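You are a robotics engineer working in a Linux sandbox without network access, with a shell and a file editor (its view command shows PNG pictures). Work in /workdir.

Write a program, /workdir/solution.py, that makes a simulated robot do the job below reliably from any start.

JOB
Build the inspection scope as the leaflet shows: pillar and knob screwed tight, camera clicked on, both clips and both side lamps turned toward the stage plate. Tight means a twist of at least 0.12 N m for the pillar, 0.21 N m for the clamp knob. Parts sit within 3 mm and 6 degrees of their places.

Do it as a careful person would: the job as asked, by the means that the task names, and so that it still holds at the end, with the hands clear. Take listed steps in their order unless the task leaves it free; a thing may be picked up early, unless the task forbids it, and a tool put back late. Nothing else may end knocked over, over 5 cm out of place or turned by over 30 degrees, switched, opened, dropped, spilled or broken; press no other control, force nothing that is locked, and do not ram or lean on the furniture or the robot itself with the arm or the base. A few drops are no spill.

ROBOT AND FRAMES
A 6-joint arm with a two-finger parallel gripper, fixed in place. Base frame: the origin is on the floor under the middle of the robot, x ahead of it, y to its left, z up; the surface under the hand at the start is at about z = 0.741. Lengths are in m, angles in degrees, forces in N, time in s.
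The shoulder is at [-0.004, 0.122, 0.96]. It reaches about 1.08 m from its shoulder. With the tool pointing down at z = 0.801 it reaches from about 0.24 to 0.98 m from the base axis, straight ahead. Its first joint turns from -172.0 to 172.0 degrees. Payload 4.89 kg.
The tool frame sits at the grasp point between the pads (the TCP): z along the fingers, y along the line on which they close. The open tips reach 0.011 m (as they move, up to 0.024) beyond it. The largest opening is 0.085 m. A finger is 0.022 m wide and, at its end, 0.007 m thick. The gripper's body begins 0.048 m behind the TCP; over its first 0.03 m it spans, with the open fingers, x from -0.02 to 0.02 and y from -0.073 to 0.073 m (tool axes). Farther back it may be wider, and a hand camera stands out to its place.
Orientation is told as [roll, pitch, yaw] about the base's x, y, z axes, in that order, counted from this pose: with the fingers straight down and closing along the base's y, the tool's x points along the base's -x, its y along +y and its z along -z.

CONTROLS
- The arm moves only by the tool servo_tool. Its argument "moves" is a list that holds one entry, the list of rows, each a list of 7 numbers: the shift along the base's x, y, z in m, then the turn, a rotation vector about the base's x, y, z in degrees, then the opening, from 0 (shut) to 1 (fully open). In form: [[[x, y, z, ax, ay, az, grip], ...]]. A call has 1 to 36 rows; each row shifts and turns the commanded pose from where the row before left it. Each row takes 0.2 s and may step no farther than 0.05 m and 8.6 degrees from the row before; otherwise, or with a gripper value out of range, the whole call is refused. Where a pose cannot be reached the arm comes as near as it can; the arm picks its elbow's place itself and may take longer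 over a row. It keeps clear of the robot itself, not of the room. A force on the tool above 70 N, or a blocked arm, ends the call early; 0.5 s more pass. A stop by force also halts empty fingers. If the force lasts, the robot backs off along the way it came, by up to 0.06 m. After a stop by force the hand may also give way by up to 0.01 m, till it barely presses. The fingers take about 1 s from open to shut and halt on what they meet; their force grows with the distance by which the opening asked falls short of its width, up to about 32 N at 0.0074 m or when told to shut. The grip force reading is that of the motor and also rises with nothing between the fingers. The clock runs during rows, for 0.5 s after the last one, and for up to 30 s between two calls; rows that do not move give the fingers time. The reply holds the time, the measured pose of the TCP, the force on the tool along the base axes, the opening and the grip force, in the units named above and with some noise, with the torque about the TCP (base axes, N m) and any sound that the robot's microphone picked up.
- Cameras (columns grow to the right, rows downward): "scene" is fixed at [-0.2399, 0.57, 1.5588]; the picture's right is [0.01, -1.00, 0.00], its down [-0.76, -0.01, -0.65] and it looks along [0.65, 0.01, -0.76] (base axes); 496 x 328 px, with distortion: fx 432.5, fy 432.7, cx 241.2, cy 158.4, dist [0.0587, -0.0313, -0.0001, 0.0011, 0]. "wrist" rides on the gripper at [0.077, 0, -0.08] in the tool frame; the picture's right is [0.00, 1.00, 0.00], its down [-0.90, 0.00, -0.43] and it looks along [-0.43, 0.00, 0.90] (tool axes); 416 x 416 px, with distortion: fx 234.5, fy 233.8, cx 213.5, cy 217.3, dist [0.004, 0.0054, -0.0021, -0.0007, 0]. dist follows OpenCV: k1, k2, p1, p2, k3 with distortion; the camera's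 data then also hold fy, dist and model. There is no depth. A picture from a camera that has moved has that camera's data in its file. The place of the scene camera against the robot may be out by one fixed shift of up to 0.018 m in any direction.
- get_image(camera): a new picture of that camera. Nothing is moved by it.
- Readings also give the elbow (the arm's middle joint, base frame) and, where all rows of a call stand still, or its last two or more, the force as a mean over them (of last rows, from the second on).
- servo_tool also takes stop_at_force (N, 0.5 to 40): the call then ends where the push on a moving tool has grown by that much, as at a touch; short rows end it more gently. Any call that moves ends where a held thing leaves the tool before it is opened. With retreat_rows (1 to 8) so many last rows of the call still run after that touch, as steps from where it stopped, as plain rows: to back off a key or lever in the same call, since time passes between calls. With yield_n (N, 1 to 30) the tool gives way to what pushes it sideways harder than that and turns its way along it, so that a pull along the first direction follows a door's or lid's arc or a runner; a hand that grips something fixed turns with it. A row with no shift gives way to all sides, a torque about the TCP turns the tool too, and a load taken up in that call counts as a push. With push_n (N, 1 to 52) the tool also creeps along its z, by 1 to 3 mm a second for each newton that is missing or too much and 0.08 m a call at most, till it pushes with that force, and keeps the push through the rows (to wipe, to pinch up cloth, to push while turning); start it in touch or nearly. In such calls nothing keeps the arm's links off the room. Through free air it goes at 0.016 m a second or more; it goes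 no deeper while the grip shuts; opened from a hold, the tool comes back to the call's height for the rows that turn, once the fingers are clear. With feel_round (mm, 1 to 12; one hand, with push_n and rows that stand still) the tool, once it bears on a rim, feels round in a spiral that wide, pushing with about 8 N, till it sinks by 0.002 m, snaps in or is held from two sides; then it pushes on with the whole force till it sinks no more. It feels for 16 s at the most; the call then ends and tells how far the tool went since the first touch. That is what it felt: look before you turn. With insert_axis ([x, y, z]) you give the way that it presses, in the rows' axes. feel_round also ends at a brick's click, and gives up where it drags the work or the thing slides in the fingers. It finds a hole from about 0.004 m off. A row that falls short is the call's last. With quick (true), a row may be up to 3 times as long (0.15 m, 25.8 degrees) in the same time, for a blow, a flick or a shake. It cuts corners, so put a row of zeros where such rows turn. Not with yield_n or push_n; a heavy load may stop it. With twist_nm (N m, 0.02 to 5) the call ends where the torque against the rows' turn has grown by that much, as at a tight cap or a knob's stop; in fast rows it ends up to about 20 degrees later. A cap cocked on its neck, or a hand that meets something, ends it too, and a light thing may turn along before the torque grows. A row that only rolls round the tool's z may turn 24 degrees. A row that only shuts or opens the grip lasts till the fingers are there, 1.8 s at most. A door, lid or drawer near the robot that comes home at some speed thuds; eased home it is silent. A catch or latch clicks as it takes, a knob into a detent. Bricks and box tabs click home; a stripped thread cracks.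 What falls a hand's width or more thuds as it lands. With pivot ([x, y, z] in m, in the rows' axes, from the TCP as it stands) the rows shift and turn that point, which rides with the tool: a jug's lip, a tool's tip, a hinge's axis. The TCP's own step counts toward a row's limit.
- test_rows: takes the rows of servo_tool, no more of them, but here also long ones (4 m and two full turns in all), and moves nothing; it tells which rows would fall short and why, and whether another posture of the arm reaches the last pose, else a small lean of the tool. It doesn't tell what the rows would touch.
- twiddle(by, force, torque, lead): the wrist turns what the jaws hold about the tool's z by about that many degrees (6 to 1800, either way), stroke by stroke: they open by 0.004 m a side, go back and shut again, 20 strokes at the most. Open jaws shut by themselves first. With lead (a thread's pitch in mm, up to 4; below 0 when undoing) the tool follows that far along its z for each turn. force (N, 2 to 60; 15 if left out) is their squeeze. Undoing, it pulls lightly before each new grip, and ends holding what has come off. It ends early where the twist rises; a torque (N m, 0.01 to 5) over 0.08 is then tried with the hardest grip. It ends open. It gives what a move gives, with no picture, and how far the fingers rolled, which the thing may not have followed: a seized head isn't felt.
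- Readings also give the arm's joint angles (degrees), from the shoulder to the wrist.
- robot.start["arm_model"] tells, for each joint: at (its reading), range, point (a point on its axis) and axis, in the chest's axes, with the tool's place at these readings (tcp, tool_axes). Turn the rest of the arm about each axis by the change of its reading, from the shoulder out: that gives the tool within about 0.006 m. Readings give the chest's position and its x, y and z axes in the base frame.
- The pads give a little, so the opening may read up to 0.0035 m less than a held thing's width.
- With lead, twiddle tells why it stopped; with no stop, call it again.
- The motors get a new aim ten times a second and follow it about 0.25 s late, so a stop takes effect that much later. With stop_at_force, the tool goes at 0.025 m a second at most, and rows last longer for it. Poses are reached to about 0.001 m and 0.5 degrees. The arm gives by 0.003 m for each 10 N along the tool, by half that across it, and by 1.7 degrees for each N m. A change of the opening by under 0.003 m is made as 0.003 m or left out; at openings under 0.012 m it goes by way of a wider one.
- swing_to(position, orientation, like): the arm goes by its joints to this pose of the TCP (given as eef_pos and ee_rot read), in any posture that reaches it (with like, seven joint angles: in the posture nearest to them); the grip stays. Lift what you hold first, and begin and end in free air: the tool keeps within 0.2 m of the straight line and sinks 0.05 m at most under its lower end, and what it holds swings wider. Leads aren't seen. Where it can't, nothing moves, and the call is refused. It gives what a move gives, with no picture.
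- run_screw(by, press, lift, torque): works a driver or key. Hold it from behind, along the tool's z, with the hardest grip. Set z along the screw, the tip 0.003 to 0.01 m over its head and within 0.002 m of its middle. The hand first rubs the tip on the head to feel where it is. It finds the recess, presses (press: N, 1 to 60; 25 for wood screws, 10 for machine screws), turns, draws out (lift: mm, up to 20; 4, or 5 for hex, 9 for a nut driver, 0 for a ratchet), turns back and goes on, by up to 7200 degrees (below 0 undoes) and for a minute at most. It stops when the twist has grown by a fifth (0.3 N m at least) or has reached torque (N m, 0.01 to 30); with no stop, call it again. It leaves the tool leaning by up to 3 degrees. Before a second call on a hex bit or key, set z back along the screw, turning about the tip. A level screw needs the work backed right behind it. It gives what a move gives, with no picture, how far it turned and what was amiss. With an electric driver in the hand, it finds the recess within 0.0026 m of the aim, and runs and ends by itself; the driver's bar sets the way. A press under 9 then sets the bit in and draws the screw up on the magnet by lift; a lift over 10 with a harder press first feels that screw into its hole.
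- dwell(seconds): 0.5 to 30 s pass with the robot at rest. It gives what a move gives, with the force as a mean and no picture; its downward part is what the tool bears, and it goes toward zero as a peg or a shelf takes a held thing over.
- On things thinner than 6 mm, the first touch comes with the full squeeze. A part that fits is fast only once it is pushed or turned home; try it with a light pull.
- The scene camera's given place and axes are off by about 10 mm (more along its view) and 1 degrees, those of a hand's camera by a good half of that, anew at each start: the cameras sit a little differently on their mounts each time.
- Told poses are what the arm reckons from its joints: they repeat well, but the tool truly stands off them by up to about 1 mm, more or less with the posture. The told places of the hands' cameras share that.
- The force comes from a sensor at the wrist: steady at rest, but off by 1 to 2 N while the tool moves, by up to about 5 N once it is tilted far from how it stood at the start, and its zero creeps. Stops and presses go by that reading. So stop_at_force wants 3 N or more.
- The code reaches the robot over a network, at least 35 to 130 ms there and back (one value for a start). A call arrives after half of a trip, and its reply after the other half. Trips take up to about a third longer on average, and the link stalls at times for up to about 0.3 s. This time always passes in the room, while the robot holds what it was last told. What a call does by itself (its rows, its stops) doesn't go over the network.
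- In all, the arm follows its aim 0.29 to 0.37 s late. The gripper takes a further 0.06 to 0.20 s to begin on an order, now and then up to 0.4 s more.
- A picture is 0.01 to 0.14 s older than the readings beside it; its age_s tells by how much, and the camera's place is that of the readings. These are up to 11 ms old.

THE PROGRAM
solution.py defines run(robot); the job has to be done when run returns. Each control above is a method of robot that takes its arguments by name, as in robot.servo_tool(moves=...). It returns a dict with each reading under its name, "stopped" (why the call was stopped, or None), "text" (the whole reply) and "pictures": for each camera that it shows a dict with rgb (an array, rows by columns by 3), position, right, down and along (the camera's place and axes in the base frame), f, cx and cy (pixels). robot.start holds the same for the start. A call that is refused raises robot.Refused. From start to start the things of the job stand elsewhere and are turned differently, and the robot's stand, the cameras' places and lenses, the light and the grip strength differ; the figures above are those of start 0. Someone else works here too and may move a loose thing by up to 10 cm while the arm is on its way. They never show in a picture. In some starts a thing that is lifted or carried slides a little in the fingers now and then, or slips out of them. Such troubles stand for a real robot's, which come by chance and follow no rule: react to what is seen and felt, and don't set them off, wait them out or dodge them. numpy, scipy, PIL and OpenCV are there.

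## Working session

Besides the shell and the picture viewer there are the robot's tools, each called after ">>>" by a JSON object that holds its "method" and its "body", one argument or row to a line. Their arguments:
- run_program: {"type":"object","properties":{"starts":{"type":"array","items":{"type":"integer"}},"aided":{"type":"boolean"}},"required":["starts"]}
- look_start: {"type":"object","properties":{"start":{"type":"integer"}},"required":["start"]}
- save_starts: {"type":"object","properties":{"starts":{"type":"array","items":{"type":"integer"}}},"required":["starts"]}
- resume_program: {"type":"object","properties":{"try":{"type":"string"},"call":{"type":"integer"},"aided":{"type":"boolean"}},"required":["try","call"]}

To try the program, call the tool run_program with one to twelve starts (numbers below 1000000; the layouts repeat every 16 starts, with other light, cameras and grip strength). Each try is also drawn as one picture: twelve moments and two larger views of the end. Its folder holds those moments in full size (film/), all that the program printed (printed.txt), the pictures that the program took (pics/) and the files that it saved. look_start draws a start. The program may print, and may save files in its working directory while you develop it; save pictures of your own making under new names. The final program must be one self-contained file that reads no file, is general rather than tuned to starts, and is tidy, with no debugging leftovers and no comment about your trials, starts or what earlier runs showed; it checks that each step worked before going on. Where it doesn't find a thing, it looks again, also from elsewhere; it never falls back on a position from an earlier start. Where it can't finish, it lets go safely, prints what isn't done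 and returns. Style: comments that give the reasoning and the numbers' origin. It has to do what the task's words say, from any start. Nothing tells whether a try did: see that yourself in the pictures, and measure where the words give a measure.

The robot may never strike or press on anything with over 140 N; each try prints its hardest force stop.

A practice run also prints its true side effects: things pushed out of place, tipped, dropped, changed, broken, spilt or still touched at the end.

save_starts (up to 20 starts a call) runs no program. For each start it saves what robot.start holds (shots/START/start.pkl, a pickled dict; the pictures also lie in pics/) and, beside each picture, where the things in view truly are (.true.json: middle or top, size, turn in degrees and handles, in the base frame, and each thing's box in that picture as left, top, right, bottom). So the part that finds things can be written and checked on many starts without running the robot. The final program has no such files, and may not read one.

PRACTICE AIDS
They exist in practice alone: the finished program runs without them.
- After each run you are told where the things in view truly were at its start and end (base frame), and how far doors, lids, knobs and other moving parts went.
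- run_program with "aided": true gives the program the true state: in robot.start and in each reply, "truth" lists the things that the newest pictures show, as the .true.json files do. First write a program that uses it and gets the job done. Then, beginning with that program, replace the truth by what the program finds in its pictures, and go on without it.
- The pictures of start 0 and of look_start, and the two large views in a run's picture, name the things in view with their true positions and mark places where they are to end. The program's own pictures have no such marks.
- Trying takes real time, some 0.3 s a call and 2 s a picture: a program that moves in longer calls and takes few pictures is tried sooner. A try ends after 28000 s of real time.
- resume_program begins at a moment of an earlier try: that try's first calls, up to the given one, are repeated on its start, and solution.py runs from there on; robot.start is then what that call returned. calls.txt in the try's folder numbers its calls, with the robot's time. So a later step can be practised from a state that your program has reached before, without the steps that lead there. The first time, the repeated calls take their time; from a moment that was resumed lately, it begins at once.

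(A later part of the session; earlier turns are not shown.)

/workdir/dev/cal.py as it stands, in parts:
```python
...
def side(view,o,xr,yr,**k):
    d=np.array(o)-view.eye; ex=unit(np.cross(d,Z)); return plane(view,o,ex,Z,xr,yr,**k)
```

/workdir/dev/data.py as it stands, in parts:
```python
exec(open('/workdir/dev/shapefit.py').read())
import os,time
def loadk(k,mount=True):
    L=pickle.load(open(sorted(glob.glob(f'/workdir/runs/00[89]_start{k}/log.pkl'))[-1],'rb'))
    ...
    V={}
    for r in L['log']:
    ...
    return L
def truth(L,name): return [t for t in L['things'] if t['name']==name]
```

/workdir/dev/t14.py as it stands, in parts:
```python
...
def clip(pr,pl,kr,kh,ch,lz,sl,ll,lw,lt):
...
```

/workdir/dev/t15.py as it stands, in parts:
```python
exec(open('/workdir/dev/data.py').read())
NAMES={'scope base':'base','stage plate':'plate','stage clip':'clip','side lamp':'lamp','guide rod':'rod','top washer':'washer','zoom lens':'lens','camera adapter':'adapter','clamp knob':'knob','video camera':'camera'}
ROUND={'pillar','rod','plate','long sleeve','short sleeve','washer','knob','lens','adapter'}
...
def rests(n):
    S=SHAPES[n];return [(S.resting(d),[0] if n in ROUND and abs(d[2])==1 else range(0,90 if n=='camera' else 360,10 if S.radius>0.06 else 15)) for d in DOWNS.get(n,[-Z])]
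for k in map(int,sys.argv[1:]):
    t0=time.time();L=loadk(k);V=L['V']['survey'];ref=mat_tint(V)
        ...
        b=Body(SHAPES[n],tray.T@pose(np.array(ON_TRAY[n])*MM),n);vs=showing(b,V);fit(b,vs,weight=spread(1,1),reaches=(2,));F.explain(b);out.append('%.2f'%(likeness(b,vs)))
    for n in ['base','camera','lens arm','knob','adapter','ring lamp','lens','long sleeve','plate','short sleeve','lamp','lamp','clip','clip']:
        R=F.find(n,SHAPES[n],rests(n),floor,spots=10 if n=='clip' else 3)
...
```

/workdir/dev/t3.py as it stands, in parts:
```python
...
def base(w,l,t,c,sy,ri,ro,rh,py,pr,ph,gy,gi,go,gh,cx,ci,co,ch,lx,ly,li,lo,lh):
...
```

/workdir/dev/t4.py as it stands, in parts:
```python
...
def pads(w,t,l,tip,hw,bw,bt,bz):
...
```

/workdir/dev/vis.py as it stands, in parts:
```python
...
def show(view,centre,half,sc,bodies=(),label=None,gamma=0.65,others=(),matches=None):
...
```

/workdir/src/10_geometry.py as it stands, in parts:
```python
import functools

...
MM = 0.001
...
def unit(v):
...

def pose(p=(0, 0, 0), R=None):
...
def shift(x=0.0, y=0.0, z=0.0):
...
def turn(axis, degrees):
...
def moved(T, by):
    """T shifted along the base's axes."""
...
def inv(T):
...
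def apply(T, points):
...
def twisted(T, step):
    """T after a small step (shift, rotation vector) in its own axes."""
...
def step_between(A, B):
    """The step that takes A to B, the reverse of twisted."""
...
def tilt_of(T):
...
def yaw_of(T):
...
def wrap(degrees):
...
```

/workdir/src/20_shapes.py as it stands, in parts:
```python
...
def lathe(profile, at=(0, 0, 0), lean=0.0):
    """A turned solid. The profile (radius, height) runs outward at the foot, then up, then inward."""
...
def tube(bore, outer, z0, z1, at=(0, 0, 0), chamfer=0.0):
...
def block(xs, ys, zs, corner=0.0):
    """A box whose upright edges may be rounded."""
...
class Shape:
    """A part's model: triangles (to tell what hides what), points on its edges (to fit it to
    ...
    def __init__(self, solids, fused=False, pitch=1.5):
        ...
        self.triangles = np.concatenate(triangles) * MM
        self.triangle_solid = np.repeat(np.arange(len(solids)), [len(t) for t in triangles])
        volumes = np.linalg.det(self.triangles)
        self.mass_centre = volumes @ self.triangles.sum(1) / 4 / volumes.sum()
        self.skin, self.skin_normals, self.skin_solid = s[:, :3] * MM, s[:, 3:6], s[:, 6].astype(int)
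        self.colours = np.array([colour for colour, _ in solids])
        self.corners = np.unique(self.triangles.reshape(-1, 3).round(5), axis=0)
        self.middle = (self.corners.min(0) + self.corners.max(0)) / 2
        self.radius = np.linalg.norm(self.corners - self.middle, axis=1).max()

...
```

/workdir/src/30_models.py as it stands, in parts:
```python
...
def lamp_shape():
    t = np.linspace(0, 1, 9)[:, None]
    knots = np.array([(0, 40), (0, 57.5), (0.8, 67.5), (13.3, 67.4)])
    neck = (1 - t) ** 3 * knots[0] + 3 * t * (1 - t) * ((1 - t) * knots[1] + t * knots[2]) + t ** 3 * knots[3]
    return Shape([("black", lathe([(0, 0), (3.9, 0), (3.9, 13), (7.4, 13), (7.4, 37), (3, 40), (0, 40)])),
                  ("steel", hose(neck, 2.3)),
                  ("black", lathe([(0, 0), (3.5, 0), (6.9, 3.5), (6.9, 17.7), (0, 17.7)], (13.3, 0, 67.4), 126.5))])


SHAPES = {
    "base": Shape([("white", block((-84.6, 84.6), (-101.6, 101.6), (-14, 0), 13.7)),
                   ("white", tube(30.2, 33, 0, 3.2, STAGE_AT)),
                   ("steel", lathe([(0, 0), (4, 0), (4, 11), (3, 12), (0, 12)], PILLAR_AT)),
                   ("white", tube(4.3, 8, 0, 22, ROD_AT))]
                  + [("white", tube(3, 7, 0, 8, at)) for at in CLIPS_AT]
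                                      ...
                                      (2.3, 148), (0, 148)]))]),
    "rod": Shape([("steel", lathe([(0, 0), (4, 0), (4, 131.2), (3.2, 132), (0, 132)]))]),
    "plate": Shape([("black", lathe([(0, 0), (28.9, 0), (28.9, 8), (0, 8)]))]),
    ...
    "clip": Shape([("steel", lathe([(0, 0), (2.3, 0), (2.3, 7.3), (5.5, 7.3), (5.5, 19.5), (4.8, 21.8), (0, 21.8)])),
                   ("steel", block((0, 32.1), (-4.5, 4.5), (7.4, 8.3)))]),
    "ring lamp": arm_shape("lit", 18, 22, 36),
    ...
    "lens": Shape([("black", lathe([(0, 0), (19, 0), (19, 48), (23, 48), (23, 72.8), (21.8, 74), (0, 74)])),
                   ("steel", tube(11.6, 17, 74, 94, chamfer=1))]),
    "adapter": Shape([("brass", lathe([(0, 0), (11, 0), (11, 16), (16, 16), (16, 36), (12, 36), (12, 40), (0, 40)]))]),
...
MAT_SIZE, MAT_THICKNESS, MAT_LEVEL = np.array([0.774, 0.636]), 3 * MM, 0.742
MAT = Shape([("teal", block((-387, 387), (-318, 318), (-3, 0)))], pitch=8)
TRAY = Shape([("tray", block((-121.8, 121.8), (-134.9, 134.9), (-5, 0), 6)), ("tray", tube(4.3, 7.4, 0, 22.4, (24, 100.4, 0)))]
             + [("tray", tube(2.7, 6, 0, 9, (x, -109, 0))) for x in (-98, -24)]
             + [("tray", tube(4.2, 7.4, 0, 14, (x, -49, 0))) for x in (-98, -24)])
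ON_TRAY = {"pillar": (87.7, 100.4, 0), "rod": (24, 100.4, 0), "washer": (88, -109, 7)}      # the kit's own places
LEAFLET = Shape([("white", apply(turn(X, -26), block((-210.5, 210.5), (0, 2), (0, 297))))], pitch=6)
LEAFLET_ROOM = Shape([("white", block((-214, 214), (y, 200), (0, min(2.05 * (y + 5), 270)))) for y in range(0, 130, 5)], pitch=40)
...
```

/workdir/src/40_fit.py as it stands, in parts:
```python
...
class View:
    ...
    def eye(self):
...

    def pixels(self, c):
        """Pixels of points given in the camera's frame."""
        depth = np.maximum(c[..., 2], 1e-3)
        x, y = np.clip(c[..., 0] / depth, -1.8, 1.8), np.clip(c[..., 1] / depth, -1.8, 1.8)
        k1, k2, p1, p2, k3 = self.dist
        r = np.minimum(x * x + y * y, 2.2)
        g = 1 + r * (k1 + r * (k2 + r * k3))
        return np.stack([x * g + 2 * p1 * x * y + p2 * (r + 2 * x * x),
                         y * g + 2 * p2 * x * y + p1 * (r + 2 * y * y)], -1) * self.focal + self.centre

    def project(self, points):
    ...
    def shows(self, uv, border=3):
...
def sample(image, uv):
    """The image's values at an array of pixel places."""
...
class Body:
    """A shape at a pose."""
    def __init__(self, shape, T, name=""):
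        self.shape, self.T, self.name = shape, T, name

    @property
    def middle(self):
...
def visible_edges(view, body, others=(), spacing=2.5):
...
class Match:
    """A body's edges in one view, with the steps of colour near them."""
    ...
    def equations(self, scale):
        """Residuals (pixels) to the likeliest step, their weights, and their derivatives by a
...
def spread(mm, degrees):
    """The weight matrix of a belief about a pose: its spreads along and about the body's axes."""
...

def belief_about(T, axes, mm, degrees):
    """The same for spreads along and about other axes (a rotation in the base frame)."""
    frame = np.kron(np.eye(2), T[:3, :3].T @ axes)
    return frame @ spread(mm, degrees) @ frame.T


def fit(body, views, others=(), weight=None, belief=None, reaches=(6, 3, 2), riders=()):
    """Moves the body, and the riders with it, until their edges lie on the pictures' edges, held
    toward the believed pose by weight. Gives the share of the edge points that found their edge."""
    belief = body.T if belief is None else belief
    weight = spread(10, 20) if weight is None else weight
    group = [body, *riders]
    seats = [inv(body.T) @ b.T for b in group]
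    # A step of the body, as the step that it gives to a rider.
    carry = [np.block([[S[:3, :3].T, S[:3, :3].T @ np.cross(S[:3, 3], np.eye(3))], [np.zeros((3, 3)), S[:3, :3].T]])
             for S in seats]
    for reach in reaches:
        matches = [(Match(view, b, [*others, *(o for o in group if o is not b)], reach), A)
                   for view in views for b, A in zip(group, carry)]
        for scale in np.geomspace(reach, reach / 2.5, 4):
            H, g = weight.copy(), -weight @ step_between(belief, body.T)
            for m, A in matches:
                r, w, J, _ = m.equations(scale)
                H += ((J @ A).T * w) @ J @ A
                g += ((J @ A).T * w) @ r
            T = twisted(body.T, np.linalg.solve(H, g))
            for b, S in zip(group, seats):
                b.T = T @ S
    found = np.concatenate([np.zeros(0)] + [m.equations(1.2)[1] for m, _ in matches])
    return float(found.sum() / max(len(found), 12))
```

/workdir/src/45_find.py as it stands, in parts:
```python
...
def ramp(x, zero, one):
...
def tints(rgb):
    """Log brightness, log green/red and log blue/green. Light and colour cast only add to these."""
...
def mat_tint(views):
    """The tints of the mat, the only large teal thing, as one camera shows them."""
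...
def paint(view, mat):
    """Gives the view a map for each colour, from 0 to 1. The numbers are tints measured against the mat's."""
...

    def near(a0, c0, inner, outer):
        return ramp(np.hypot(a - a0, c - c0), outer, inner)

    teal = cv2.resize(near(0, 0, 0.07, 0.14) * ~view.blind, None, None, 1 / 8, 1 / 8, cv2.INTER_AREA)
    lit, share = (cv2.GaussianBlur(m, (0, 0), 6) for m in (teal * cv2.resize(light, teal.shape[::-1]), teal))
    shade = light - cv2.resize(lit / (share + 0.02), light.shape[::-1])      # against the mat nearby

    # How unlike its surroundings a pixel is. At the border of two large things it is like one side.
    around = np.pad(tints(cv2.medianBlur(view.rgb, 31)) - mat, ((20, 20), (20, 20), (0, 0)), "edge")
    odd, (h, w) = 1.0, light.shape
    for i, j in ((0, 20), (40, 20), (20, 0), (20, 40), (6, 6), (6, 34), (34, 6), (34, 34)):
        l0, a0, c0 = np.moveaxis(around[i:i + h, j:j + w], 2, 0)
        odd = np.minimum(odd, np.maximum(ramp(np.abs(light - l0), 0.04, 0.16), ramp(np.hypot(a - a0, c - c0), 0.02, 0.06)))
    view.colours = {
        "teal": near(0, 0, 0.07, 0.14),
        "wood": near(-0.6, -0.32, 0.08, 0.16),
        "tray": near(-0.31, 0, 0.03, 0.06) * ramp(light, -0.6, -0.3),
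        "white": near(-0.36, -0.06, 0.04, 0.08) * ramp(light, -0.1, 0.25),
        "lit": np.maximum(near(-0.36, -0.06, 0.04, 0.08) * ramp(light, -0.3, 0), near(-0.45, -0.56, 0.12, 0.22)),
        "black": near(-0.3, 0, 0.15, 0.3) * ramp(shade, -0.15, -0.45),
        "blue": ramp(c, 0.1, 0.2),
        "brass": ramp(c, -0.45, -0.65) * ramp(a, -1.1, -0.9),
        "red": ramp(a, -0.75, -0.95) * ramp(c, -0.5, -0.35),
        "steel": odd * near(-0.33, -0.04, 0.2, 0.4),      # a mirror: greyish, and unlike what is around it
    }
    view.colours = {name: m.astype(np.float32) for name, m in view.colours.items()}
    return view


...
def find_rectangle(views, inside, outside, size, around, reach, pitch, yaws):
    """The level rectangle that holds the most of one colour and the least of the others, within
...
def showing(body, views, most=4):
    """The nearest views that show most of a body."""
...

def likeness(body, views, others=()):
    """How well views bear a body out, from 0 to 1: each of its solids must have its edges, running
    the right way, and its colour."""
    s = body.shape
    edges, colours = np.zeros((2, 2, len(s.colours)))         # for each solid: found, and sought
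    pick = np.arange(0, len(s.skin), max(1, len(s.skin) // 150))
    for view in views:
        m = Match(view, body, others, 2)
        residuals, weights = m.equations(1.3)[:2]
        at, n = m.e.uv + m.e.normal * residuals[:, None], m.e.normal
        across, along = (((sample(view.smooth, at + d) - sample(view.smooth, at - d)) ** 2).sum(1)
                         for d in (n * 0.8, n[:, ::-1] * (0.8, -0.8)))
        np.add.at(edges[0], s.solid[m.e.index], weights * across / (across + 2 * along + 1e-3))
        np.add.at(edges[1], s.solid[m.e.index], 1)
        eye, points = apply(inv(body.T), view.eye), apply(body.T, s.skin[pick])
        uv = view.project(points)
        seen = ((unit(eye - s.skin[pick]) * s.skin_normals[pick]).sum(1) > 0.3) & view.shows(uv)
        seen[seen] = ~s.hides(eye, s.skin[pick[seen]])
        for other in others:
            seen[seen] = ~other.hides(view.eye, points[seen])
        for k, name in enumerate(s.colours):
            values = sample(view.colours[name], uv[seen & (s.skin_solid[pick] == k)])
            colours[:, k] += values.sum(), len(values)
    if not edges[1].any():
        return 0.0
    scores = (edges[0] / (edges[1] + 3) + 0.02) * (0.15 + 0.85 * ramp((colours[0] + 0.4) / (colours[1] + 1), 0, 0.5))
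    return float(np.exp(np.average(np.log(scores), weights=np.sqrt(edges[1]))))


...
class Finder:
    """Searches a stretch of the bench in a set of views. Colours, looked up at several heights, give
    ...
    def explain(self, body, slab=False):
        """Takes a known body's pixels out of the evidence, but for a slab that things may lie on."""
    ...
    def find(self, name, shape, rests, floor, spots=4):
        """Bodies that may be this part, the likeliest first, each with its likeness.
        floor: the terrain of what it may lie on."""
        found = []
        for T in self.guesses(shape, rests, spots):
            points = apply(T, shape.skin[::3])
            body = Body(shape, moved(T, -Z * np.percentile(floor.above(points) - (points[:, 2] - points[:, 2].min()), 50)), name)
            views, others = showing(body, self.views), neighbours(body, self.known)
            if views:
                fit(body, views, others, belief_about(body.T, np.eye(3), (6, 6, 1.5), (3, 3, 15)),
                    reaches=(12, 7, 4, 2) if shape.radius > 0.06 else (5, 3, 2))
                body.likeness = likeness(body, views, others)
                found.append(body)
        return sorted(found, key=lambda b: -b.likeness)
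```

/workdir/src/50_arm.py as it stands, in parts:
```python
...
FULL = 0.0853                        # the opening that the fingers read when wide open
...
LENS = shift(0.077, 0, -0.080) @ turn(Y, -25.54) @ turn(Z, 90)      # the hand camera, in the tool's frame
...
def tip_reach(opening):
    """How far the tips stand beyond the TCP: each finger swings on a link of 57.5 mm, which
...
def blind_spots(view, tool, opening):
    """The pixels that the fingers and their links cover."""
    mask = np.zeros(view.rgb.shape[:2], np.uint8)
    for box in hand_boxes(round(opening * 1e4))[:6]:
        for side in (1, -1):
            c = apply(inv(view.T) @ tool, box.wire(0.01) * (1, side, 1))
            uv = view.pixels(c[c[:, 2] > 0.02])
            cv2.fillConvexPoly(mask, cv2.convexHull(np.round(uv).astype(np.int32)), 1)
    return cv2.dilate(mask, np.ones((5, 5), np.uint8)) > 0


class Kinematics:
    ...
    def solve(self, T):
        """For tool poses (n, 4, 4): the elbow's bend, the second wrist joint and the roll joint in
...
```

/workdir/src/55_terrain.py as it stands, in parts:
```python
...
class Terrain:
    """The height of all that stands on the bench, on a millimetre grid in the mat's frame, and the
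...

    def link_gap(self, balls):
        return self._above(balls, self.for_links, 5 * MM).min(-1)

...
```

View /workdir/v/a.png

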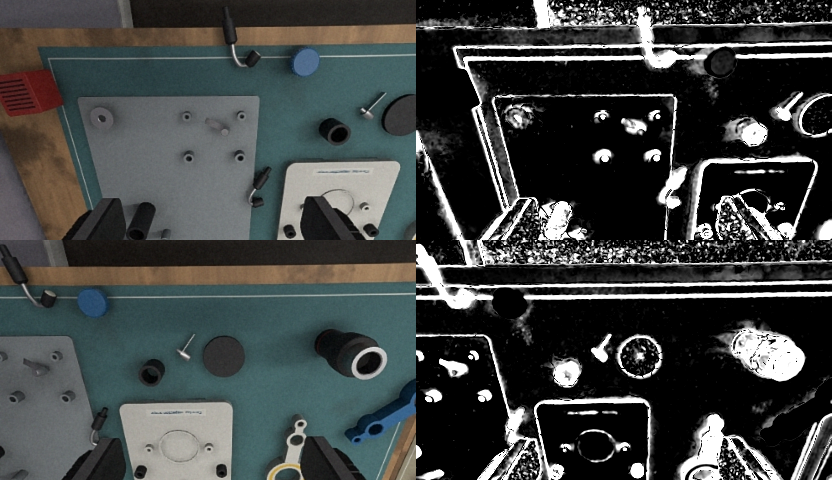

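```bash
cd /workdir && python - <<'E'
s=open('src/45_find.py').read()
s=s.replace('''        "steel": odd * near(-0.33, -0.04, 0.2, 0.4),      # a mirror: greyish, and unlike what is around it
''','''        "wire": steel,
        "steel": cv2.morphologyEx(steel, cv2.MORPH_OPEN, cv2.getStructuringElement(cv2.MORPH_ELLIPSE, (7, 5))[:, 1:-1]),
''').replace('cv2.getStructuringElement(cv2.MORPH_ELLIPSE, (7, 5))[:, 1:-1]','np.ones((5, 5), np.uint8)')
s=s.replace('''    view.colours = {
''','''    steel = odd * near(-0.33, -0.04, 0.15, 0.3) * ramp(shade, -0.8, -0.5)      # a mirror: greyish, and odd
    view.colours = {
''')
open('src/45_find.py','w').write(s)
s=open('src/30_models.py').read()
s=s.replace('("steel", hose','("wire", hose').replace('("steel", block((0, 32.1)','("wire", block((0, 32.1)').replace('"rod": Shape([("steel"','"rod": Shape([("wire"').replace('("steel", lathe([(0, 0), (4, 0), (4, 11)','("wire", lathe([(0, 0), (4, 0), (4, 11)').replace('("steel", tube(11.6','("wire", tube(11.6')
open('src/30_models.py','w').write(s)
E
export OMP_NUM_THREADS=1; (python dev/t15.py 0 1 2 3 4 5 6 7 > /tmp/a.txt &  python dev/t15.py 8 9 10 11 12 13 14 15 >/tmp/b.txt; wait); cat /tmp/a.txt /tmp/b.txt | sed 's/lamp [^,]*, lamp [^,]*,//'
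```

```text
0 0.50, 0.45, 0.47,  clip 0.54/0.40, clip 0.40/0.31 ERR265 9s
1 0.50, 0.55, 0.66,  clip 0.43/0.34, clip 0.34/0.34 ERR147 11s
2 0.41, 0.40, 0.57, adapter 0.35/0.15,  clip 0.63/0.37, clip 0.30/0.26 ERR155 9s
3 0.50, 0.51, 0.57,  clip 0.64/0.34, clip 0.40/0.31 10s
4 0.36, 0.41, 0.50, adapter 0.60/0.55,  clip 0.65/0.26, clip 0.43/0.26 10s
5 0.46, 0.44, 0.46, long sleeve 0.77/0.30,  clip 0.73/0.34, clip 0.45/0.34 9s
6 0.45, 0.45, 0.56, short sleeve 0.43/0.16,  clip 0.71/0.39, clip 0.46/0.39 10s
7 0.52, 0.55, 0.69, adapter 0.58/0.31,  clip 0.73/0.43, clip 0.65/0.43 9s
8 0.46, 0.46, 0.47, long sleeve 0.76/0.31,  clip 0.70/0.24, clip 0.24/0.22 ERR451 10s
9 0.42, 0.42, 0.43, lens 0.41/0.14 ERR7,  clip 0.62/0.37, clip 0.60/0.37 10s
10 0.35, 0.45, 0.56,  clip 0.65/0.33, clip 0.63/0.36 11s
11 0.37, 0.36, 0.41,  clip 0.60/0.25, clip 0.25/0.25 ERR119 10s
12 0.46, 0.47, 0.41,  clip 0.66/0.34, clip 0.55/0.34 9s
13 0.52, 0.54, 0.53, long sleeve 0.78/0.30,  clip 0.71/0.27, clip 0.67/0.27 10s
14 0.41, 0.50, 0.57,  clip 0.64/0.46, clip 0.34/0.32 ERR354 10s
15 0.45, 0.49, 0.61,  clip 0.57/0.42, clip 0.39/0.38 10s
```

```bash
cd /workdir && python - <<'E'
s=open('src/45_find.py').read()
a=s.index('    # How unlike its');b=s.index('    view.colours = {\n')
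s=s[:a]+'''    # Steel is a mirror: greyish, and unlike its surroundings on every side. Printed lines and the
    # borders of large things are not steel.
    wide, fine = (tints(cv2.medianBlur(view.rgb, n)) for n in (31, 5))

    def unlike(difference):
        d = np.abs(difference)
        return np.maximum(ramp(d[..., 0], 0.04, 0.14), ramp(np.hypot(d[..., 1], d[..., 2]), 0.02, 0.06))

    around, (h, w) = np.pad(wide, ((20, 20), (20, 20), (0, 0)), "edge"), light.shape
    odd = np.min([unlike(fine - around[20 + i:20 + i + h, 20 + j:20 + j + w]) for i, j in
                  ((-20, 0), (20, 0), (0, -20), (0, 20), (-14, -14), (-14, 14), (14, -14), (14, 14))], axis=0)
    border = unlike(cv2.morphologyEx(wide, cv2.MORPH_GRADIENT, np.ones((3, 3), np.uint8)) / 1.5)
    grey = near(-0.33, -0.04, 0.17, 0.33) * ramp(shade, -0.9, -0.6)
'''+s[b:]
a=s.index('        "wire": steel');b=s.index('    }\n    view.colours')
s=s[:a]+'''        "steel": grey * odd * (1 - border),
        "wire": grey * np.maximum(odd, unlike(tints(view.rgb) - fine)),
'''+s[b:]
open('src/45_find.py','w').write(s)
E
cat > dev/t19.py <<'E'
exec(open('/workdir/dev/t15.py').read().split('for k in map')[0])
for k in map(int,sys.argv[1:]):
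    L=loadk(k);V=L['V']['survey'];ref=mat_tint(V)
    for v in L['all']: paint(v,ref)
    mat,q=find_rectangle(V,'teal',['wood'],MAT_SIZE,L['mat'],0.48,0.002,np.arange(-3,3.1,.5))
    tr,qt=find_rectangle(V,'tray',['wood','teal'],(.2436,.2698),mat@shift(0,0,.005),0.5,0.003,np.arange(-90,90,1.5))
    best=[]
    for a in (0,180):
        b=Body(TRAY,tr@turn(Z,a),'tray');fit(b,showing(b,V),weight=spread((5,5,1),(.2,.2,2)),reaches=(5,3,2));best.append((likeness(b,showing(b,V)),a,b))
    tray=max(best)[2]
    leaf=Body(LEAFLET,L['leaf'],'leaflet');ql=fit(leaf,V,weight=spread((30,30,1),(.5,.5,5)),reaches=(14,8,4,2))
    F=Finder(V,mat);F.explain(Body(LEAFLET_ROOM,leaf.T));F.explain(tray,True);floor=Terrain(mat,[Body(MAT,mat),tray]);K=[]
    for n in ON_TRAY:
        b=Body(SHAPES[n],tray.T@pose(np.array(ON_TRAY[n])*MM),n);F.explain(b);K.append(b)
    for n in ['base','camera','lens arm','knob','adapter','ring lamp','lens','long sleeve','plate','short sleeve','lamp','lamp']:
        R=F.find(n,SHAPES[n],rests(n),floor,spots=3);F.explain(R[0]);K.append(R[0])
    T=[np.array(t['centre']) for t in L['things'] if t['name']=='stage clip']
    def rep(F):
        R=F.find('clip',SHAPES['clip'],rests('clip'),floor,spots=10);o=[]
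        for r in R:
            if not any(np.linalg.norm(r.middle-q.middle)<.025 for q in R[:R.index(r)]): o.append('%.2f%s'%(r.likeness,'T' if min([np.linalg.norm(r.middle-c) for c in T])<.008 else ''))
        return ' '.join(o[:6])
    F2=Finder([v for t in L['V'] if t not in('survey','base','fingers') for v in L['V'][t]],mat);F2.explain(Body(LEAFLET_ROOM,leaf.T));F2.explain(tray,True)
    for b in K: F2.explain(b)
    print(k,rep(F),' | close',rep(F2))
E
export OMP_NUM_THREADS=1; (python dev/t19.py 0 1 2 3 4 5 6 7 > /tmp/a.txt &  python dev/t19.py 8 9 10 11 12 13 14 15 >/tmp/b.txt; wait); cat /tmp/a.txt /tmp/b.txt
```

```text
0 0.54T 0.41T 0.33 0.28 0.23  | close 0.39T 0.25 0.18 0.16 0.16 0.16
1 0.43T 0.40T 0.28 0.28 0.15  | close 0.51T 0.20 0.19 0.19 0.17 0.13
2 0.63T 0.39 0.36T 0.34 0.24 0.19  | close 0.64T 0.32T 0.30 0.15 0.13
3 0.64T 0.38T 0.24 0.17  | close 0.35 0.29T 0.21 0.18 0.17 0.15
4 0.65T 0.42T 0.24 0.22 0.22 0.17  | close 0.30 0.26 0.25 0.22 0.20 0.19
5 0.73T 0.45 0.45T 0.23 0.21 0.19  | close 0.30 0.28 0.25 0.22 0.22 0.15
6 0.71T 0.46T 0.36 0.29 0.21 0.21  | close 0.66T 0.52T 0.30 0.25 0.23 0.18
7 0.73T 0.65T 0.28 0.19 0.19 0.16  | close 0.45T 0.21 0.21 0.20 0.20 0.19
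8 0.70T 0.46T 0.26 0.19  | close 0.26 0.25 0.20T 0.20 0.11
9 0.62T 0.60T 0.34 0.24 0.17 0.16  | close 0.25T 0.21 0.20 0.19 0.19 0.17
10 0.65T 0.64T 0.26 0.24 0.19 0.19  | close 0.60T 0.28 0.28 0.25 0.20 0.17
11 0.60T 0.60T 0.26 0.25 0.19 0.16  | close 0.68T 0.29 0.28 0.23 0.21 0.15
12 0.66T 0.50T 0.28 0.25 0.20  | close 0.71T 0.66T 0.32 0.21 0.20
13 0.71T 0.67T 0.31 0.21 0.19 0.19  | close 0.71T 0.41T 0.25 0.17 0.14
14 0.64T 0.27 0.21 0.19 0.18  | close 0.62T 0.30 0.29 0.21 0.17
15 0.57T 0.28 0.25 0.19  | close 0.67T 0.60T 0.27 0.18 0.15 0.14
```

```bash
cd /workdir && python - <<'E'
s=open('src/45_find.py').read()
a=s.index('    wide, fine =');b=s.index('    border = ')
s=s[:a]+'''    n = int(np.clip(6.5 / max(view.eye[2] - MAT_LEVEL, 0.1), 18, 45))       # about 28 mm, in pixels
    wide, fine = (tints(cv2.medianBlur(view.rgb, size)) for size in (n * 3 // 2 | 1, 5))

    def unlike(difference):
        d = np.abs(difference)
        return np.maximum(ramp(d[..., 0], 0.04, 0.14), ramp(np.hypot(d[..., 1], d[..., 2]), 0.02, 0.06))

    around, (h, w) = np.pad(wide, ((n, n), (n, n), (0, 0)), "edge"), light.shape
    sides = [(round(n + n * np.sin(t)), round(n + n * np.cos(t))) for t in np.arange(8) * np.pi / 4]
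    odd = np.min([unlike(fine - around[i:i + h, j:j + w]) for i, j in sides], axis=0)
'''+s[b:]
s=s.replace('''                fit(body, views, others, belief_about(body.T, np.eye(3), (6, 6, 1.5), (3, 3, 15)),
                    reaches=(12, 7, 4, 2) if shape.radius > 0.06 else (5, 3, 2))
''','''                fit(body, views, others, belief_about(body.T, np.eye(3), (6, 6, 1.5), (3, 3, 15)),
                    reaches=reaches_for(body, views, 0.016 if shape.radius > 0.06 else 0.006))
''')
s=s.replace('''def likeness(''','''def reaches_for(body, views, doubt):
    """Search ranges in pixels, from one that covers a doubt in metres down to the finest."""
    first = np.clip(doubt * views[0].focal[0] / np.linalg.norm(views[0].eye - body.middle), 3, 20)
    return tuple(np.geomspace(first, 2, 2 + int(np.log(first / 2) / 0.55)).round())


def likeness(''')
open('src/45_find.py','w').write(s)
s=open('dev/t19.py').read()
s=s.replace("    print(k,rep(F)","""    o=[];R=F.find('clip',SHAPES['clip'],rests('clip'),floor,spots=10);ims=[]
    for c in T:
        r=[r for r in R if np.linalg.norm(r.middle-c)<.01]
        if r:
            r=r[0];vs=showing(r,F2.views,2)
            if vs: fit(r,vs,weight=spread(3,8),reaches=reaches_for(r,vs,.004));o.append('%.2f'%likeness(r,vs));ims+=[show(v,r.middle,48,1.66,[r],o[-1])[:159,:159] for v in vs[:1]]+[cv2.resize(cv2.cvtColor((cv2.getRectSubPix(v.colours['steel'],(96,96),tuple(v.project(r.middle[None])[0]))*255).astype(np.uint8),cv2.COLOR_GRAY2BGR),(159,159)) for v in vs[:1]]
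    cv2.imwrite(f'v/c{k}.png',np.hstack((ims+[np.zeros((159,159,3),np.uint8)]*4)[:4]))
    print(k,o,rep(F)""")
open('dev/t19.py','w').write(s)
E
export OMP_NUM_THREADS=1; (python dev/t19.py 0 1 2 3 4 5 6 7 > /tmp/a.txt &  python dev/t19.py 8 9 10 11 12 13 14 15 >/tmp/b.txt; wait); cat /tmp/a.txt /tmp/b.txt;  python -c "
import cv2,numpy as np
cv2.imwrite('v/a.png',np.vstack([np.hstack([cv2.imread(f'v/c{k}.png') for k in ks]) for ks in ((0,1),(2,3),(4,5),(8,9))]))"
```

```text
0 ['0.50', '0.58'] 0.53T 0.40T 0.32 0.25 0.23  | close 0.32 0.26T 0.25T 0.24 0.22 0.18
1 ['0.24'] 0.43T 0.33 0.33 0.27 0.23 0.14  | close 0.33 0.27 0.21 0.17 0.16
2 ['0.40', '0.67'] 0.63T 0.38 0.36T 0.33 0.24 0.19  | close 0.67T 0.39T 0.23 0.18 0.17 0.13
3 ['0.58', '0.34'] 0.64T 0.38T 0.23 0.17  | close 0.21 0.19 0.19 0.18 0.10 0.06
4 ['0.61'] 0.65T 0.43T 0.31 0.24 0.22 0.21  | close 0.28 0.26 0.25 0.23 0.16 0.16
5 ['0.70', '0.49'] 0.73T 0.45 0.45T 0.23 0.21 0.20  | close 0.70T 0.53T 0.31 0.21 0.21
6 ['0.75', '0.51'] 0.71T 0.45T 0.30 0.28 0.21 0.20  | close 0.66T 0.51T 0.38 0.33 0.25 0.22
7 ['0.51'] 0.74T 0.65T 0.29 0.28 0.25 0.18  | close 0.51T 0.37 0.35 0.34 0.28 0.21
8 ['0.64'] 0.70T 0.46T 0.26 0.20 0.15  | close 0.63T 0.25 0.20 0.20
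9 ['0.64', '0.62'] 0.62T 0.60T 0.35 0.25 0.21 0.17  | close 0.62T 0.32 0.22 0.21 0.18 0.17
10 ['0.72', '0.55'] 0.65T 0.64T 0.33 0.20 0.19 0.17  | close 0.70T 0.60T 0.31 0.30 0.27 0.25
11 ['0.66', '0.74'] 0.60T 0.60T 0.26 0.25 0.23 0.19  | close 0.67T 0.65T 0.25 0.22 0.16 0.13
12 ['0.59', '0.71'] 0.66T 0.48T 0.33 0.28 0.21  | close 0.71T 0.65T 0.26 0.20 0.19 0.10
13 ['0.75', '0.71'] 0.71T 0.67T 0.23 0.21 0.19 0.17  | close 0.72T 0.69T 0.27 0.25 0.23 0.15
14 ['0.67'] 0.64T 0.28 0.22 0.18 0.18  | close 0.62T 0.32 0.32 0.19 0.19 0.17
15 ['0.64'] 0.57T 0.28 0.27 0.21 0.19  | close 0.67T 0.59T 0.32 0.31 0.22 0.18
```

View /workdir/v/a.png

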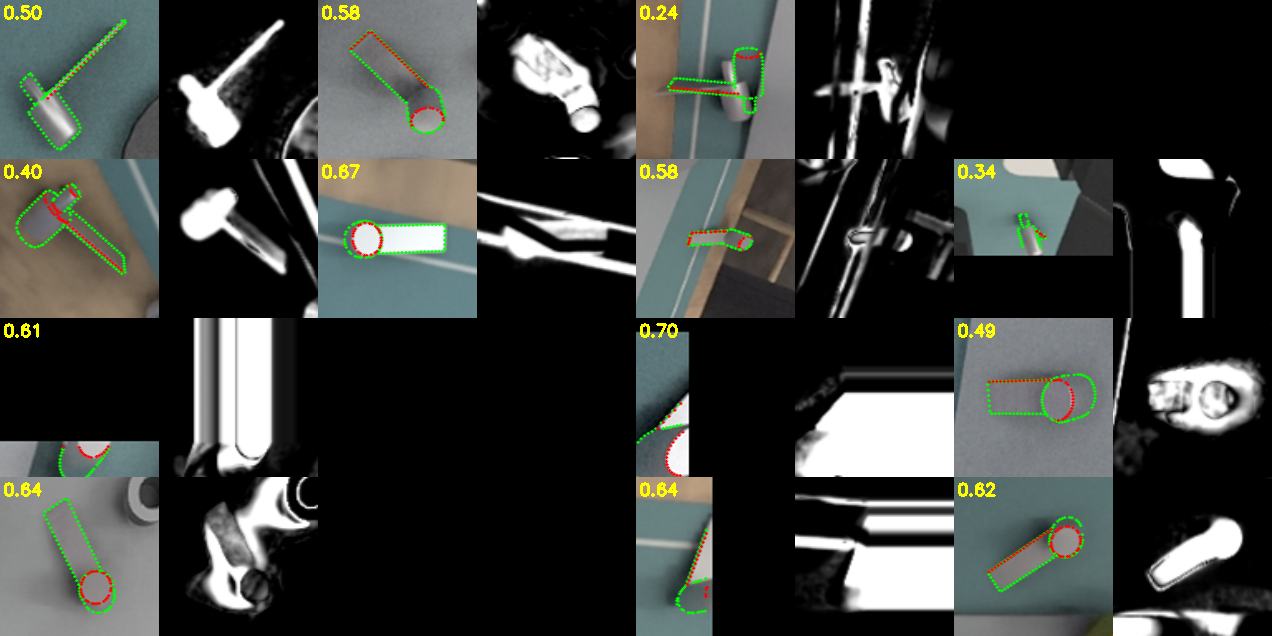

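```bash
cd /workdir && cat > dev/t18.py <<'E'
exec(open('/workdir/dev/t15.py').read().split('for k in map')[0])
rows=[]
for k in (0,1,2,3,5,7,8,11,12,14):
    L=loadk(k);V=L['all'];ref=mat_tint(L['V']['survey'])
    for v in V: paint(v,ref)
    mat,q=find_rectangle(L['V']['survey'],'teal',['wood'],MAT_SIZE,L['mat'],0.48,0.002,np.arange(-3,3.1,.5))
    b=Finder(L['V']['survey'],mat).find('camera',SHAPES['camera'],rests('camera'),Terrain(mat,[Body(MAT,mat)]),spots=1)[0]
    t=truth(L,'video camera');
    if t: b.T=b.T@turn(Z,90*round(wrap(t[0]['yaw']-yaw_of(b.T))/90))
    ims=[];g=np.stack(np.meshgrid(np.linspace(-23,23,80),np.linspace(23,-23,80)),-1)
    for F in [shift(0,0,.046)]+[turn(Z,a)@shift(0,-.023,.023)@turn(X,90) for a in (0,90,180,270)]:
        W=b.T@F;P=apply(W,np.dstack([g,0*g[...,0]])*MM)
        sc=[(unit(v.eye-W[:3,3])@W[:3,2])/np.linalg.norm(v.eye-W[:3,3])*v.shows(v.project(P)).all() for v in V];v=V[int(np.argmax(sc))]
        im=(255*(sample(v.rgb.astype(np.float32),v.project(P))[...,::-1]/255)**.65).astype(np.uint8)*(max(sc)>0.3)
        ims.append(np.pad(im,((2,2),(2,2),(0,0))).astype(np.uint8))
    cv2.putText(ims[0],f'{k}{"T" if t else ""}',(3,14),0,.5,(0,255,255),1);rows.append(np.hstack(ims))
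cv2.imwrite('v/a.png',np.hstack([np.vstack(rows[:5]),np.vstack(rows[5:])]))
E
OMP_NUM_THREADS=1 python dev/t18.py
```

```text
(no output)
```

View /workdir/v/a.png

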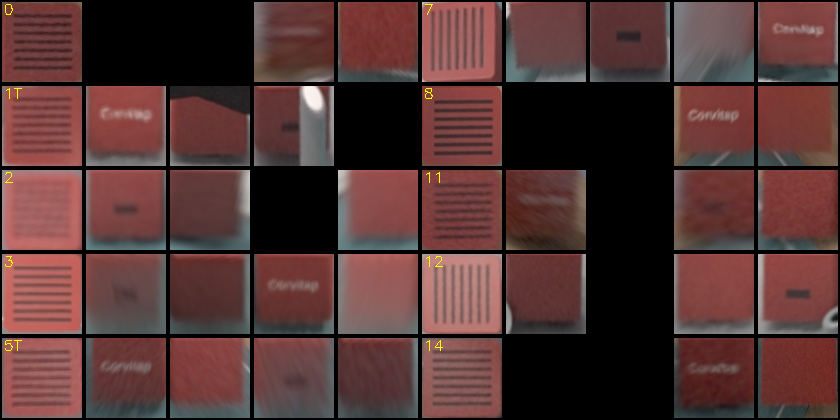

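```bash
cd /workdir && python - <<'E'
s=open('src/40_fit.py').read()
a=s.index('def belief_about');b=s.index('def fit(')
s=s[:a]+'''def carried(S):
    """The matrix that turns a small step of a body into that of a frame S riding on it."""
    back = S[:3, :3].T
    return np.block([[back, back @ np.cross(S[:3, 3], np.eye(3))], [np.zeros((3, 3)), back]])


def spread_about(frame, body, mm, degrees):
    """The same for spreads along and about the axes of another frame."""
    A = carried(inv(body.T) @ frame)
    return A.T @ spread(mm, degrees) @ A


'''+s[b:]
a=s.index('    # A step of the body, as');b=s.index('    for reach in reaches:\n        matches = [(Match')
s=s[:a]+s[b:]
s=s.replace('''reach), A)
                   for view in views for b, A in zip(group, carry)]''','''reach), carried(S))
                   for view in views for b, S in zip(group, seats)]''')
s=s.replace('''    def pixels(self, c):''','''    @functools.cached_property
    def ridges(self):
        """For eight directions, how clearly an edge runs across that direction near each pixel."""
        level = self.smooth.mean(2, keepdims=True) + 25
        gx, gy = (cv2.Sobel(self.smooth, -1, k, 1 - k) / 8 / level for k in (1, 0))
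        power = np.array([((gx * np.cos(a) + gy * np.sin(a)) ** 2).sum(2) for a in np.arange(8) * np.pi / 8])
        maps = power / (power + 3 * np.roll(power, 4, 0) + 0.05 ** 2) * ~self.blind
        return np.array([cv2.GaussianBlur(m, (0, 0), 1.1) for m in maps.astype(np.float32)])

    def pixels(self, c):''')
s=s.replace('''        self.shape, self.T, self.name = shape, T, name
''','''        self.shape, self.T, self.name = shape, T, name
        self.likeness, self.doubted = 0.0, False
''')
s+='''

def scan(shape, poses, shifts, views, keep):
    """Tries a shape at each pose with each shift, and gives the few whose edges meet the most edges."""
    ranked = []
    for T in poses:
        score, count = np.zeros(len(shifts)), 10
        for view in views:
            e = visible_edges(view, Body(shape, T), spacing=4)
            uv = view.project(apply(T, shape.points[e.index]) + shifts[:, None])
            u, v = np.moveaxis(np.clip(uv.round().astype(int), 0, np.array(view.blind.shape[::-1]) - 1), -1, 0)
            direction = np.round(np.arctan2(e.normal[:, 1], e.normal[:, 0]) * 8 / np.pi).astype(int) % 8
            score += (view.ridges[direction, v, u] * view.shows(uv)).sum(1)
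            count += len(e.index)
        ranked.append((-score.max() / count, len(ranked), moved(T, shifts[score.argmax()])))
    return [T for _, _, T in sorted(ranked)[:keep]]


def lattice(a, b, reach, pitch):
    """Shifts on a square grid along two axes."""
    steps = np.arange(-reach, reach + pitch / 2, pitch)
    return (steps[:, None, None] * a + steps[:, None] * b).reshape(-1, 3)
'''
open('src/40_fit.py','w').write(s)
s=open('src/45_find.py').read()
s=s.replace("belief_about(body.T, np.eye(3), (6, 6, 1.5), (3, 3, 15))","spread_about(pose(body.middle), body, (6, 6, 1.5), (3, 3, 15))")
s=s.replace('''            points = apply(T, shape.skin[::3])
            body = Body(shape, moved(T, -Z * np.percentile(floor.above(points) - (points[:, 2] - points[:, 2].min()), 50)), name)
''','''            body = Body(shape, floor.carrying(shape, T), name)
''')
s+='''

def front_first(camera, views):
    """The camera's pose with its label toward -y, and how clearly the views show that. The label
    is a light band 29 mm up one face, and a dark port lies 22.5 mm up the face opposite."""
    def mark(face, view, width, height):
        u, v = np.meshgrid(np.linspace(-width, width, 12), np.linspace(-1.5, 1.5, 3))
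        patches = [view.project(apply(face, np.dstack([u, 0 * u - 23, v + z]) * MM)) for z in (height, 37, 15)]
        if unit(view.eye - apply(face, (0, -0.023, 0.026))) @ -face[:3, 1] < 0.3 or not view.shows(np.array(patches)).all():
            return np.nan
        middle, above, below = (np.log(sample(view.smooth, p)[..., 1].mean() + 5) for p in patches)
        return np.median([middle - above, middle - below, 0])

    def seen(marks):
        marks = [m for m in marks if not np.isnan(m)]
        return np.mean(marks) if marks else 0.0

    faces = [camera.T @ turn(Z, 90 * k) for k in range(4)]
    scores = np.array([seen(mark(faces[k], v, 12, 29) for v in views) - seen(mark(faces[k - 2], v, 4.5, 22.5) for v in views)
                       for k in range(4)])
    return faces[scores.argmax()], scores.max() - np.sort(scores)[-2]
'''
open('src/45_find.py','w').write(s)
s=open('src/55_terrain.py').read()
s=s.replace('''    def link_gap(''','''    def carrying(self, shape, T):
        """The pose T of a shape, raised or lowered onto the ground that lies under most of it."""
        points = apply(T, shape.skin[::3])
        return moved(T, Z * (np.median(points[:, 2] - self.above(points)) - apply(T, shape.corners)[:, 2].min()))

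    def link_gap(''')
open('src/55_terrain.py','w').write(s)
s=open('src/20_shapes.py').read()
s=s.replace('''        self.radius = np''','''        self.sparse = np.r_[self.skin[::1 + len(self.skin) // 350], self.corners[::1 + len(self.corners) // 150]]
        self.radius = np''')
open('src/20_shapes.py','w').write(s)
E
cat > src/62_calibrate.py <<'E'


# ---------------------------------------------------------------- how the hand camera sits
# It stands up to 15 mm and a degree off its told place. The open pads, which every picture shows,
# give the shift; views of the base from many sides give the rest.

PADS = Shape([("black", block((-11, 11), sorted((side * FULL / 2 / MM, side * (FULL / 2 / MM + 6.6))),
                              (tip_reach(FULL) / MM - 37.5, tip_reach(FULL) / MM))) for side in (1, -1)])


def view_of_pads(views):
    """A view in the tool's frame in which all but the fingers is washed out."""
    view = copy.copy(views[0])
    view.smooth = np.percentile([v.smooth for v in views], 75, axis=0).astype(np.float32)
    view.told, view.T, view.blind = LENS, LENS, np.zeros_like(view.blind)
    return view


def rough_mount(pads):
    """The shift of the camera that puts the pads' outlines between dark and light."""
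    e = visible_edges(pads, Body(PADS, np.eye(4)), spacing=5)
    tips = e.outline & (PADS.points[e.index, 2] > -0.012)
    shifts = np.stack(np.meshgrid(*[np.arange(-22, 23) * MM] * 3), -1).reshape(-1, 1, 3)
    uv, out = pads.pixels(apply(inv(LENS), PADS.points[e.index[tips]]) - shifts), 1.5 * e.normal[tips]
    grey = np.log(pads.smooth.mean(2) + 10)
    return pose(shifts[np.clip(sample(grey, uv + out) - sample(grey, uv - out), -0.2, 0.6).mean(1).argmax(), 0])


def fine_mount(mount, pads, views, base, others):
    """Fits the mount and the base's pose together."""
    first, fingers = mount, Body(PADS, np.eye(4))
    for reach in (8, 5, 3, 2, 2):
        for view in (pads, *views):
            view.T = view.told @ mount
        matches = [Match(pads, fingers, (), reach)] + [Match(view, base, others, reach) for view in views]
        for scale in np.geomspace(reach, reach / 2.5, 4):
            H, g = np.zeros((12, 12)), np.zeros(12)
            H[:6, :6], H[6:, 6:] = spread(2, 1), spread(10, 10)
            g[:6] = -H[:6, :6] @ step_between(first, mount)
            for m in matches:
                r, w, by_body, by_camera = m.equations(scale)
                J = np.c_[by_camera, by_body * (m.body is base)]
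                H += (J.T * w) @ J
                g += (J.T * w) @ r
            step = np.linalg.solve(H, g)
            mount, base.T = twisted(mount, step[:6]), twisted(base.T, step[6:])
            for view in (pads, *views):
                view.T = view.told @ mount
    return mount
E
sed -i 's/^import functools$/import copy\nimport functools/' src/10_geometry.py
cat > dev/t20.py <<'E'
exec(open('/workdir/dev/t15.py').read().split('for k in map')[0])
for k in map(int,sys.argv[1:]):
    L=loadk(k,False);V=L['V']['survey'];pv=view_of_pads(V);M=rough_mount(pv)
    for v in L['all']: v.T=v.told@M;v.blind=blind_spots(v,v.tool,v.opening)
    ref=mat_tint(V)
    for v in L['all']: paint(v,ref)
    mat,q=find_rectangle(V,'teal',['wood'],MAT_SIZE,L['mat'],0.48,0.002,np.arange(-3,3.1,.5))
    F=Finder(V,mat);fl=Terrain(mat,[Body(MAT,mat)]);b=F.find('base',SHAPES['base'],rests('base'),fl,spots=1)[0]
    M=fine_mount(M,pv,V+L['V']['base'],b,[]);t=truth(L,'scope base')[0]
    for v in L['all']: v.T=v.told@M
    c=Finder(V,mat).find('camera',SHAPES['camera'],rests('camera'),fl,spots=1)[0];T,m=front_first(c,showing(c,L['all']));tc=truth(L,'video camera')
    print(k,fmt(M),np.round((b.T[:3,3]-[*t['centre'][:2],.756])*1000,1),'%.2f %.2f q %.2f pads %.2f'%(wrap(yaw_of(b.T)-t['yaw']),tilt_of(b.T),likeness(b,L['V']['base']),Match(pv,Body(PADS,np.eye(4)),(),2).equations(1.2)[1].mean()),'cam %.2f'%m,[round(wrap(yaw_of(T)-x['yaw'])) for x in tc])
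E
export OMP_NUM_THREADS=1; (python dev/t20.py 0 1 2 3 4 5 6 7 > /tmp/a.txt &  python dev/t20.py 8 9 10 11 12 13 14 15 >/tmp/b.txt; wait); cat /tmp/a.txt /tmp/b.txt
```

```text
0 [ 0.36  3.52  3.87 -0.32  0.03  0.49] [0.3 0.7 0.1] 0.34 0.16 q 0.66 pads 0.72 cam 0.27 []
1 [-0.73  1.17 -5.56  0.34 -0.18 -0.48] [-0.4  0.1 -0.3] 0.45 0.13 q 0.64 pads 0.61 cam 0.98 [0]
2 [-1.27 -8.7  -9.96  0.42  0.11  0.18] [-1.3  1.  -0.4] -0.09 0.24 q 0.56 pads 0.59 cam 0.18 []
3 [ 3.6  -2.21 -3.28  0.28 -0.09  0.17] [ 0.1 -0.5 -0.3] -0.00 0.08 q 0.64 pads 0.72 cam 0.58 []
4 [ -0.26  -0.04 -14.12   0.11  -0.04  -0.22] [-0.9  0.5  0.3] -0.32 0.20 q 0.62 pads 0.66 cam 0.18 []
5 [-3.56  0.48  6.39 -0.23  0.03 -0.15] [0.1 1.5 0. ] 0.02 0.14 q 0.64 pads 0.66 cam 0.73 [0]
6 [ -5.09  -5.58 -10.15  -0.66  -0.21  -0.32] [-0.6 -0.4 -0.4] 0.49 0.18 q 0.62 pads 0.64 cam 0.53 []
7 [-2.6  -2.66 -1.31 -0.14 -0.39 -0.07] [-0.1  0.3 -0.2] 0.42 0.13 q 0.67 pads 0.75 cam 0.91 []
8 [ 0.4  -6.93 -1.54  0.27 -0.27 -0.04] [-0.6  0.1 -0.4] 0.08 0.05 q 0.67 pads 0.73 cam 0.67 []
9 [-0.31 -2.78 -5.41  0.33 -0.42 -0.47] [ 0.1  0.6 -0.2] 0.03 0.19 q 0.59 pads 0.58 cam 0.62 [0]
10 [ 0.37  4.86  6.64 -0.03 -0.2  -0.39] [ 0.5 -0.3  0. ] -0.34 0.12 q 0.63 pads 0.65 cam 0.74 []
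11 [ 6.08 -7.98 12.4   0.37  0.36  0.05] [ 1.3 -0.7 -0.4] -0.43 0.30 q 0.54 pads 0.43 cam 0.26 []
12 [ 5.73 -2.86 -2.23 -0.69  0.11 -0.07] [-0.3  0.3 -0.8] 0.17 0.22 q 0.59 pads 0.61 cam 0.22 []
13 [ 7.3  -0.55 10.42 -0.32 -0.33 -0.33] [ 0.2  0.7 -0.5] 0.39 0.16 q 0.68 pads 0.69 cam 0.00 []
14 [-2.2  -4.13  1.86 -0.08 -0.23  0.16] [-0.2  0.   0. ] -0.40 0.18 q 0.65 pads 0.62 cam 0.79 []
15 [-2.07 -1.48  8.14 -0.24 -0.39 -0.13] [ 0.9 -0.6 -0.6] 0.06 0.10 q 0.64 pads 0.56 cam 0.28 [0]
```

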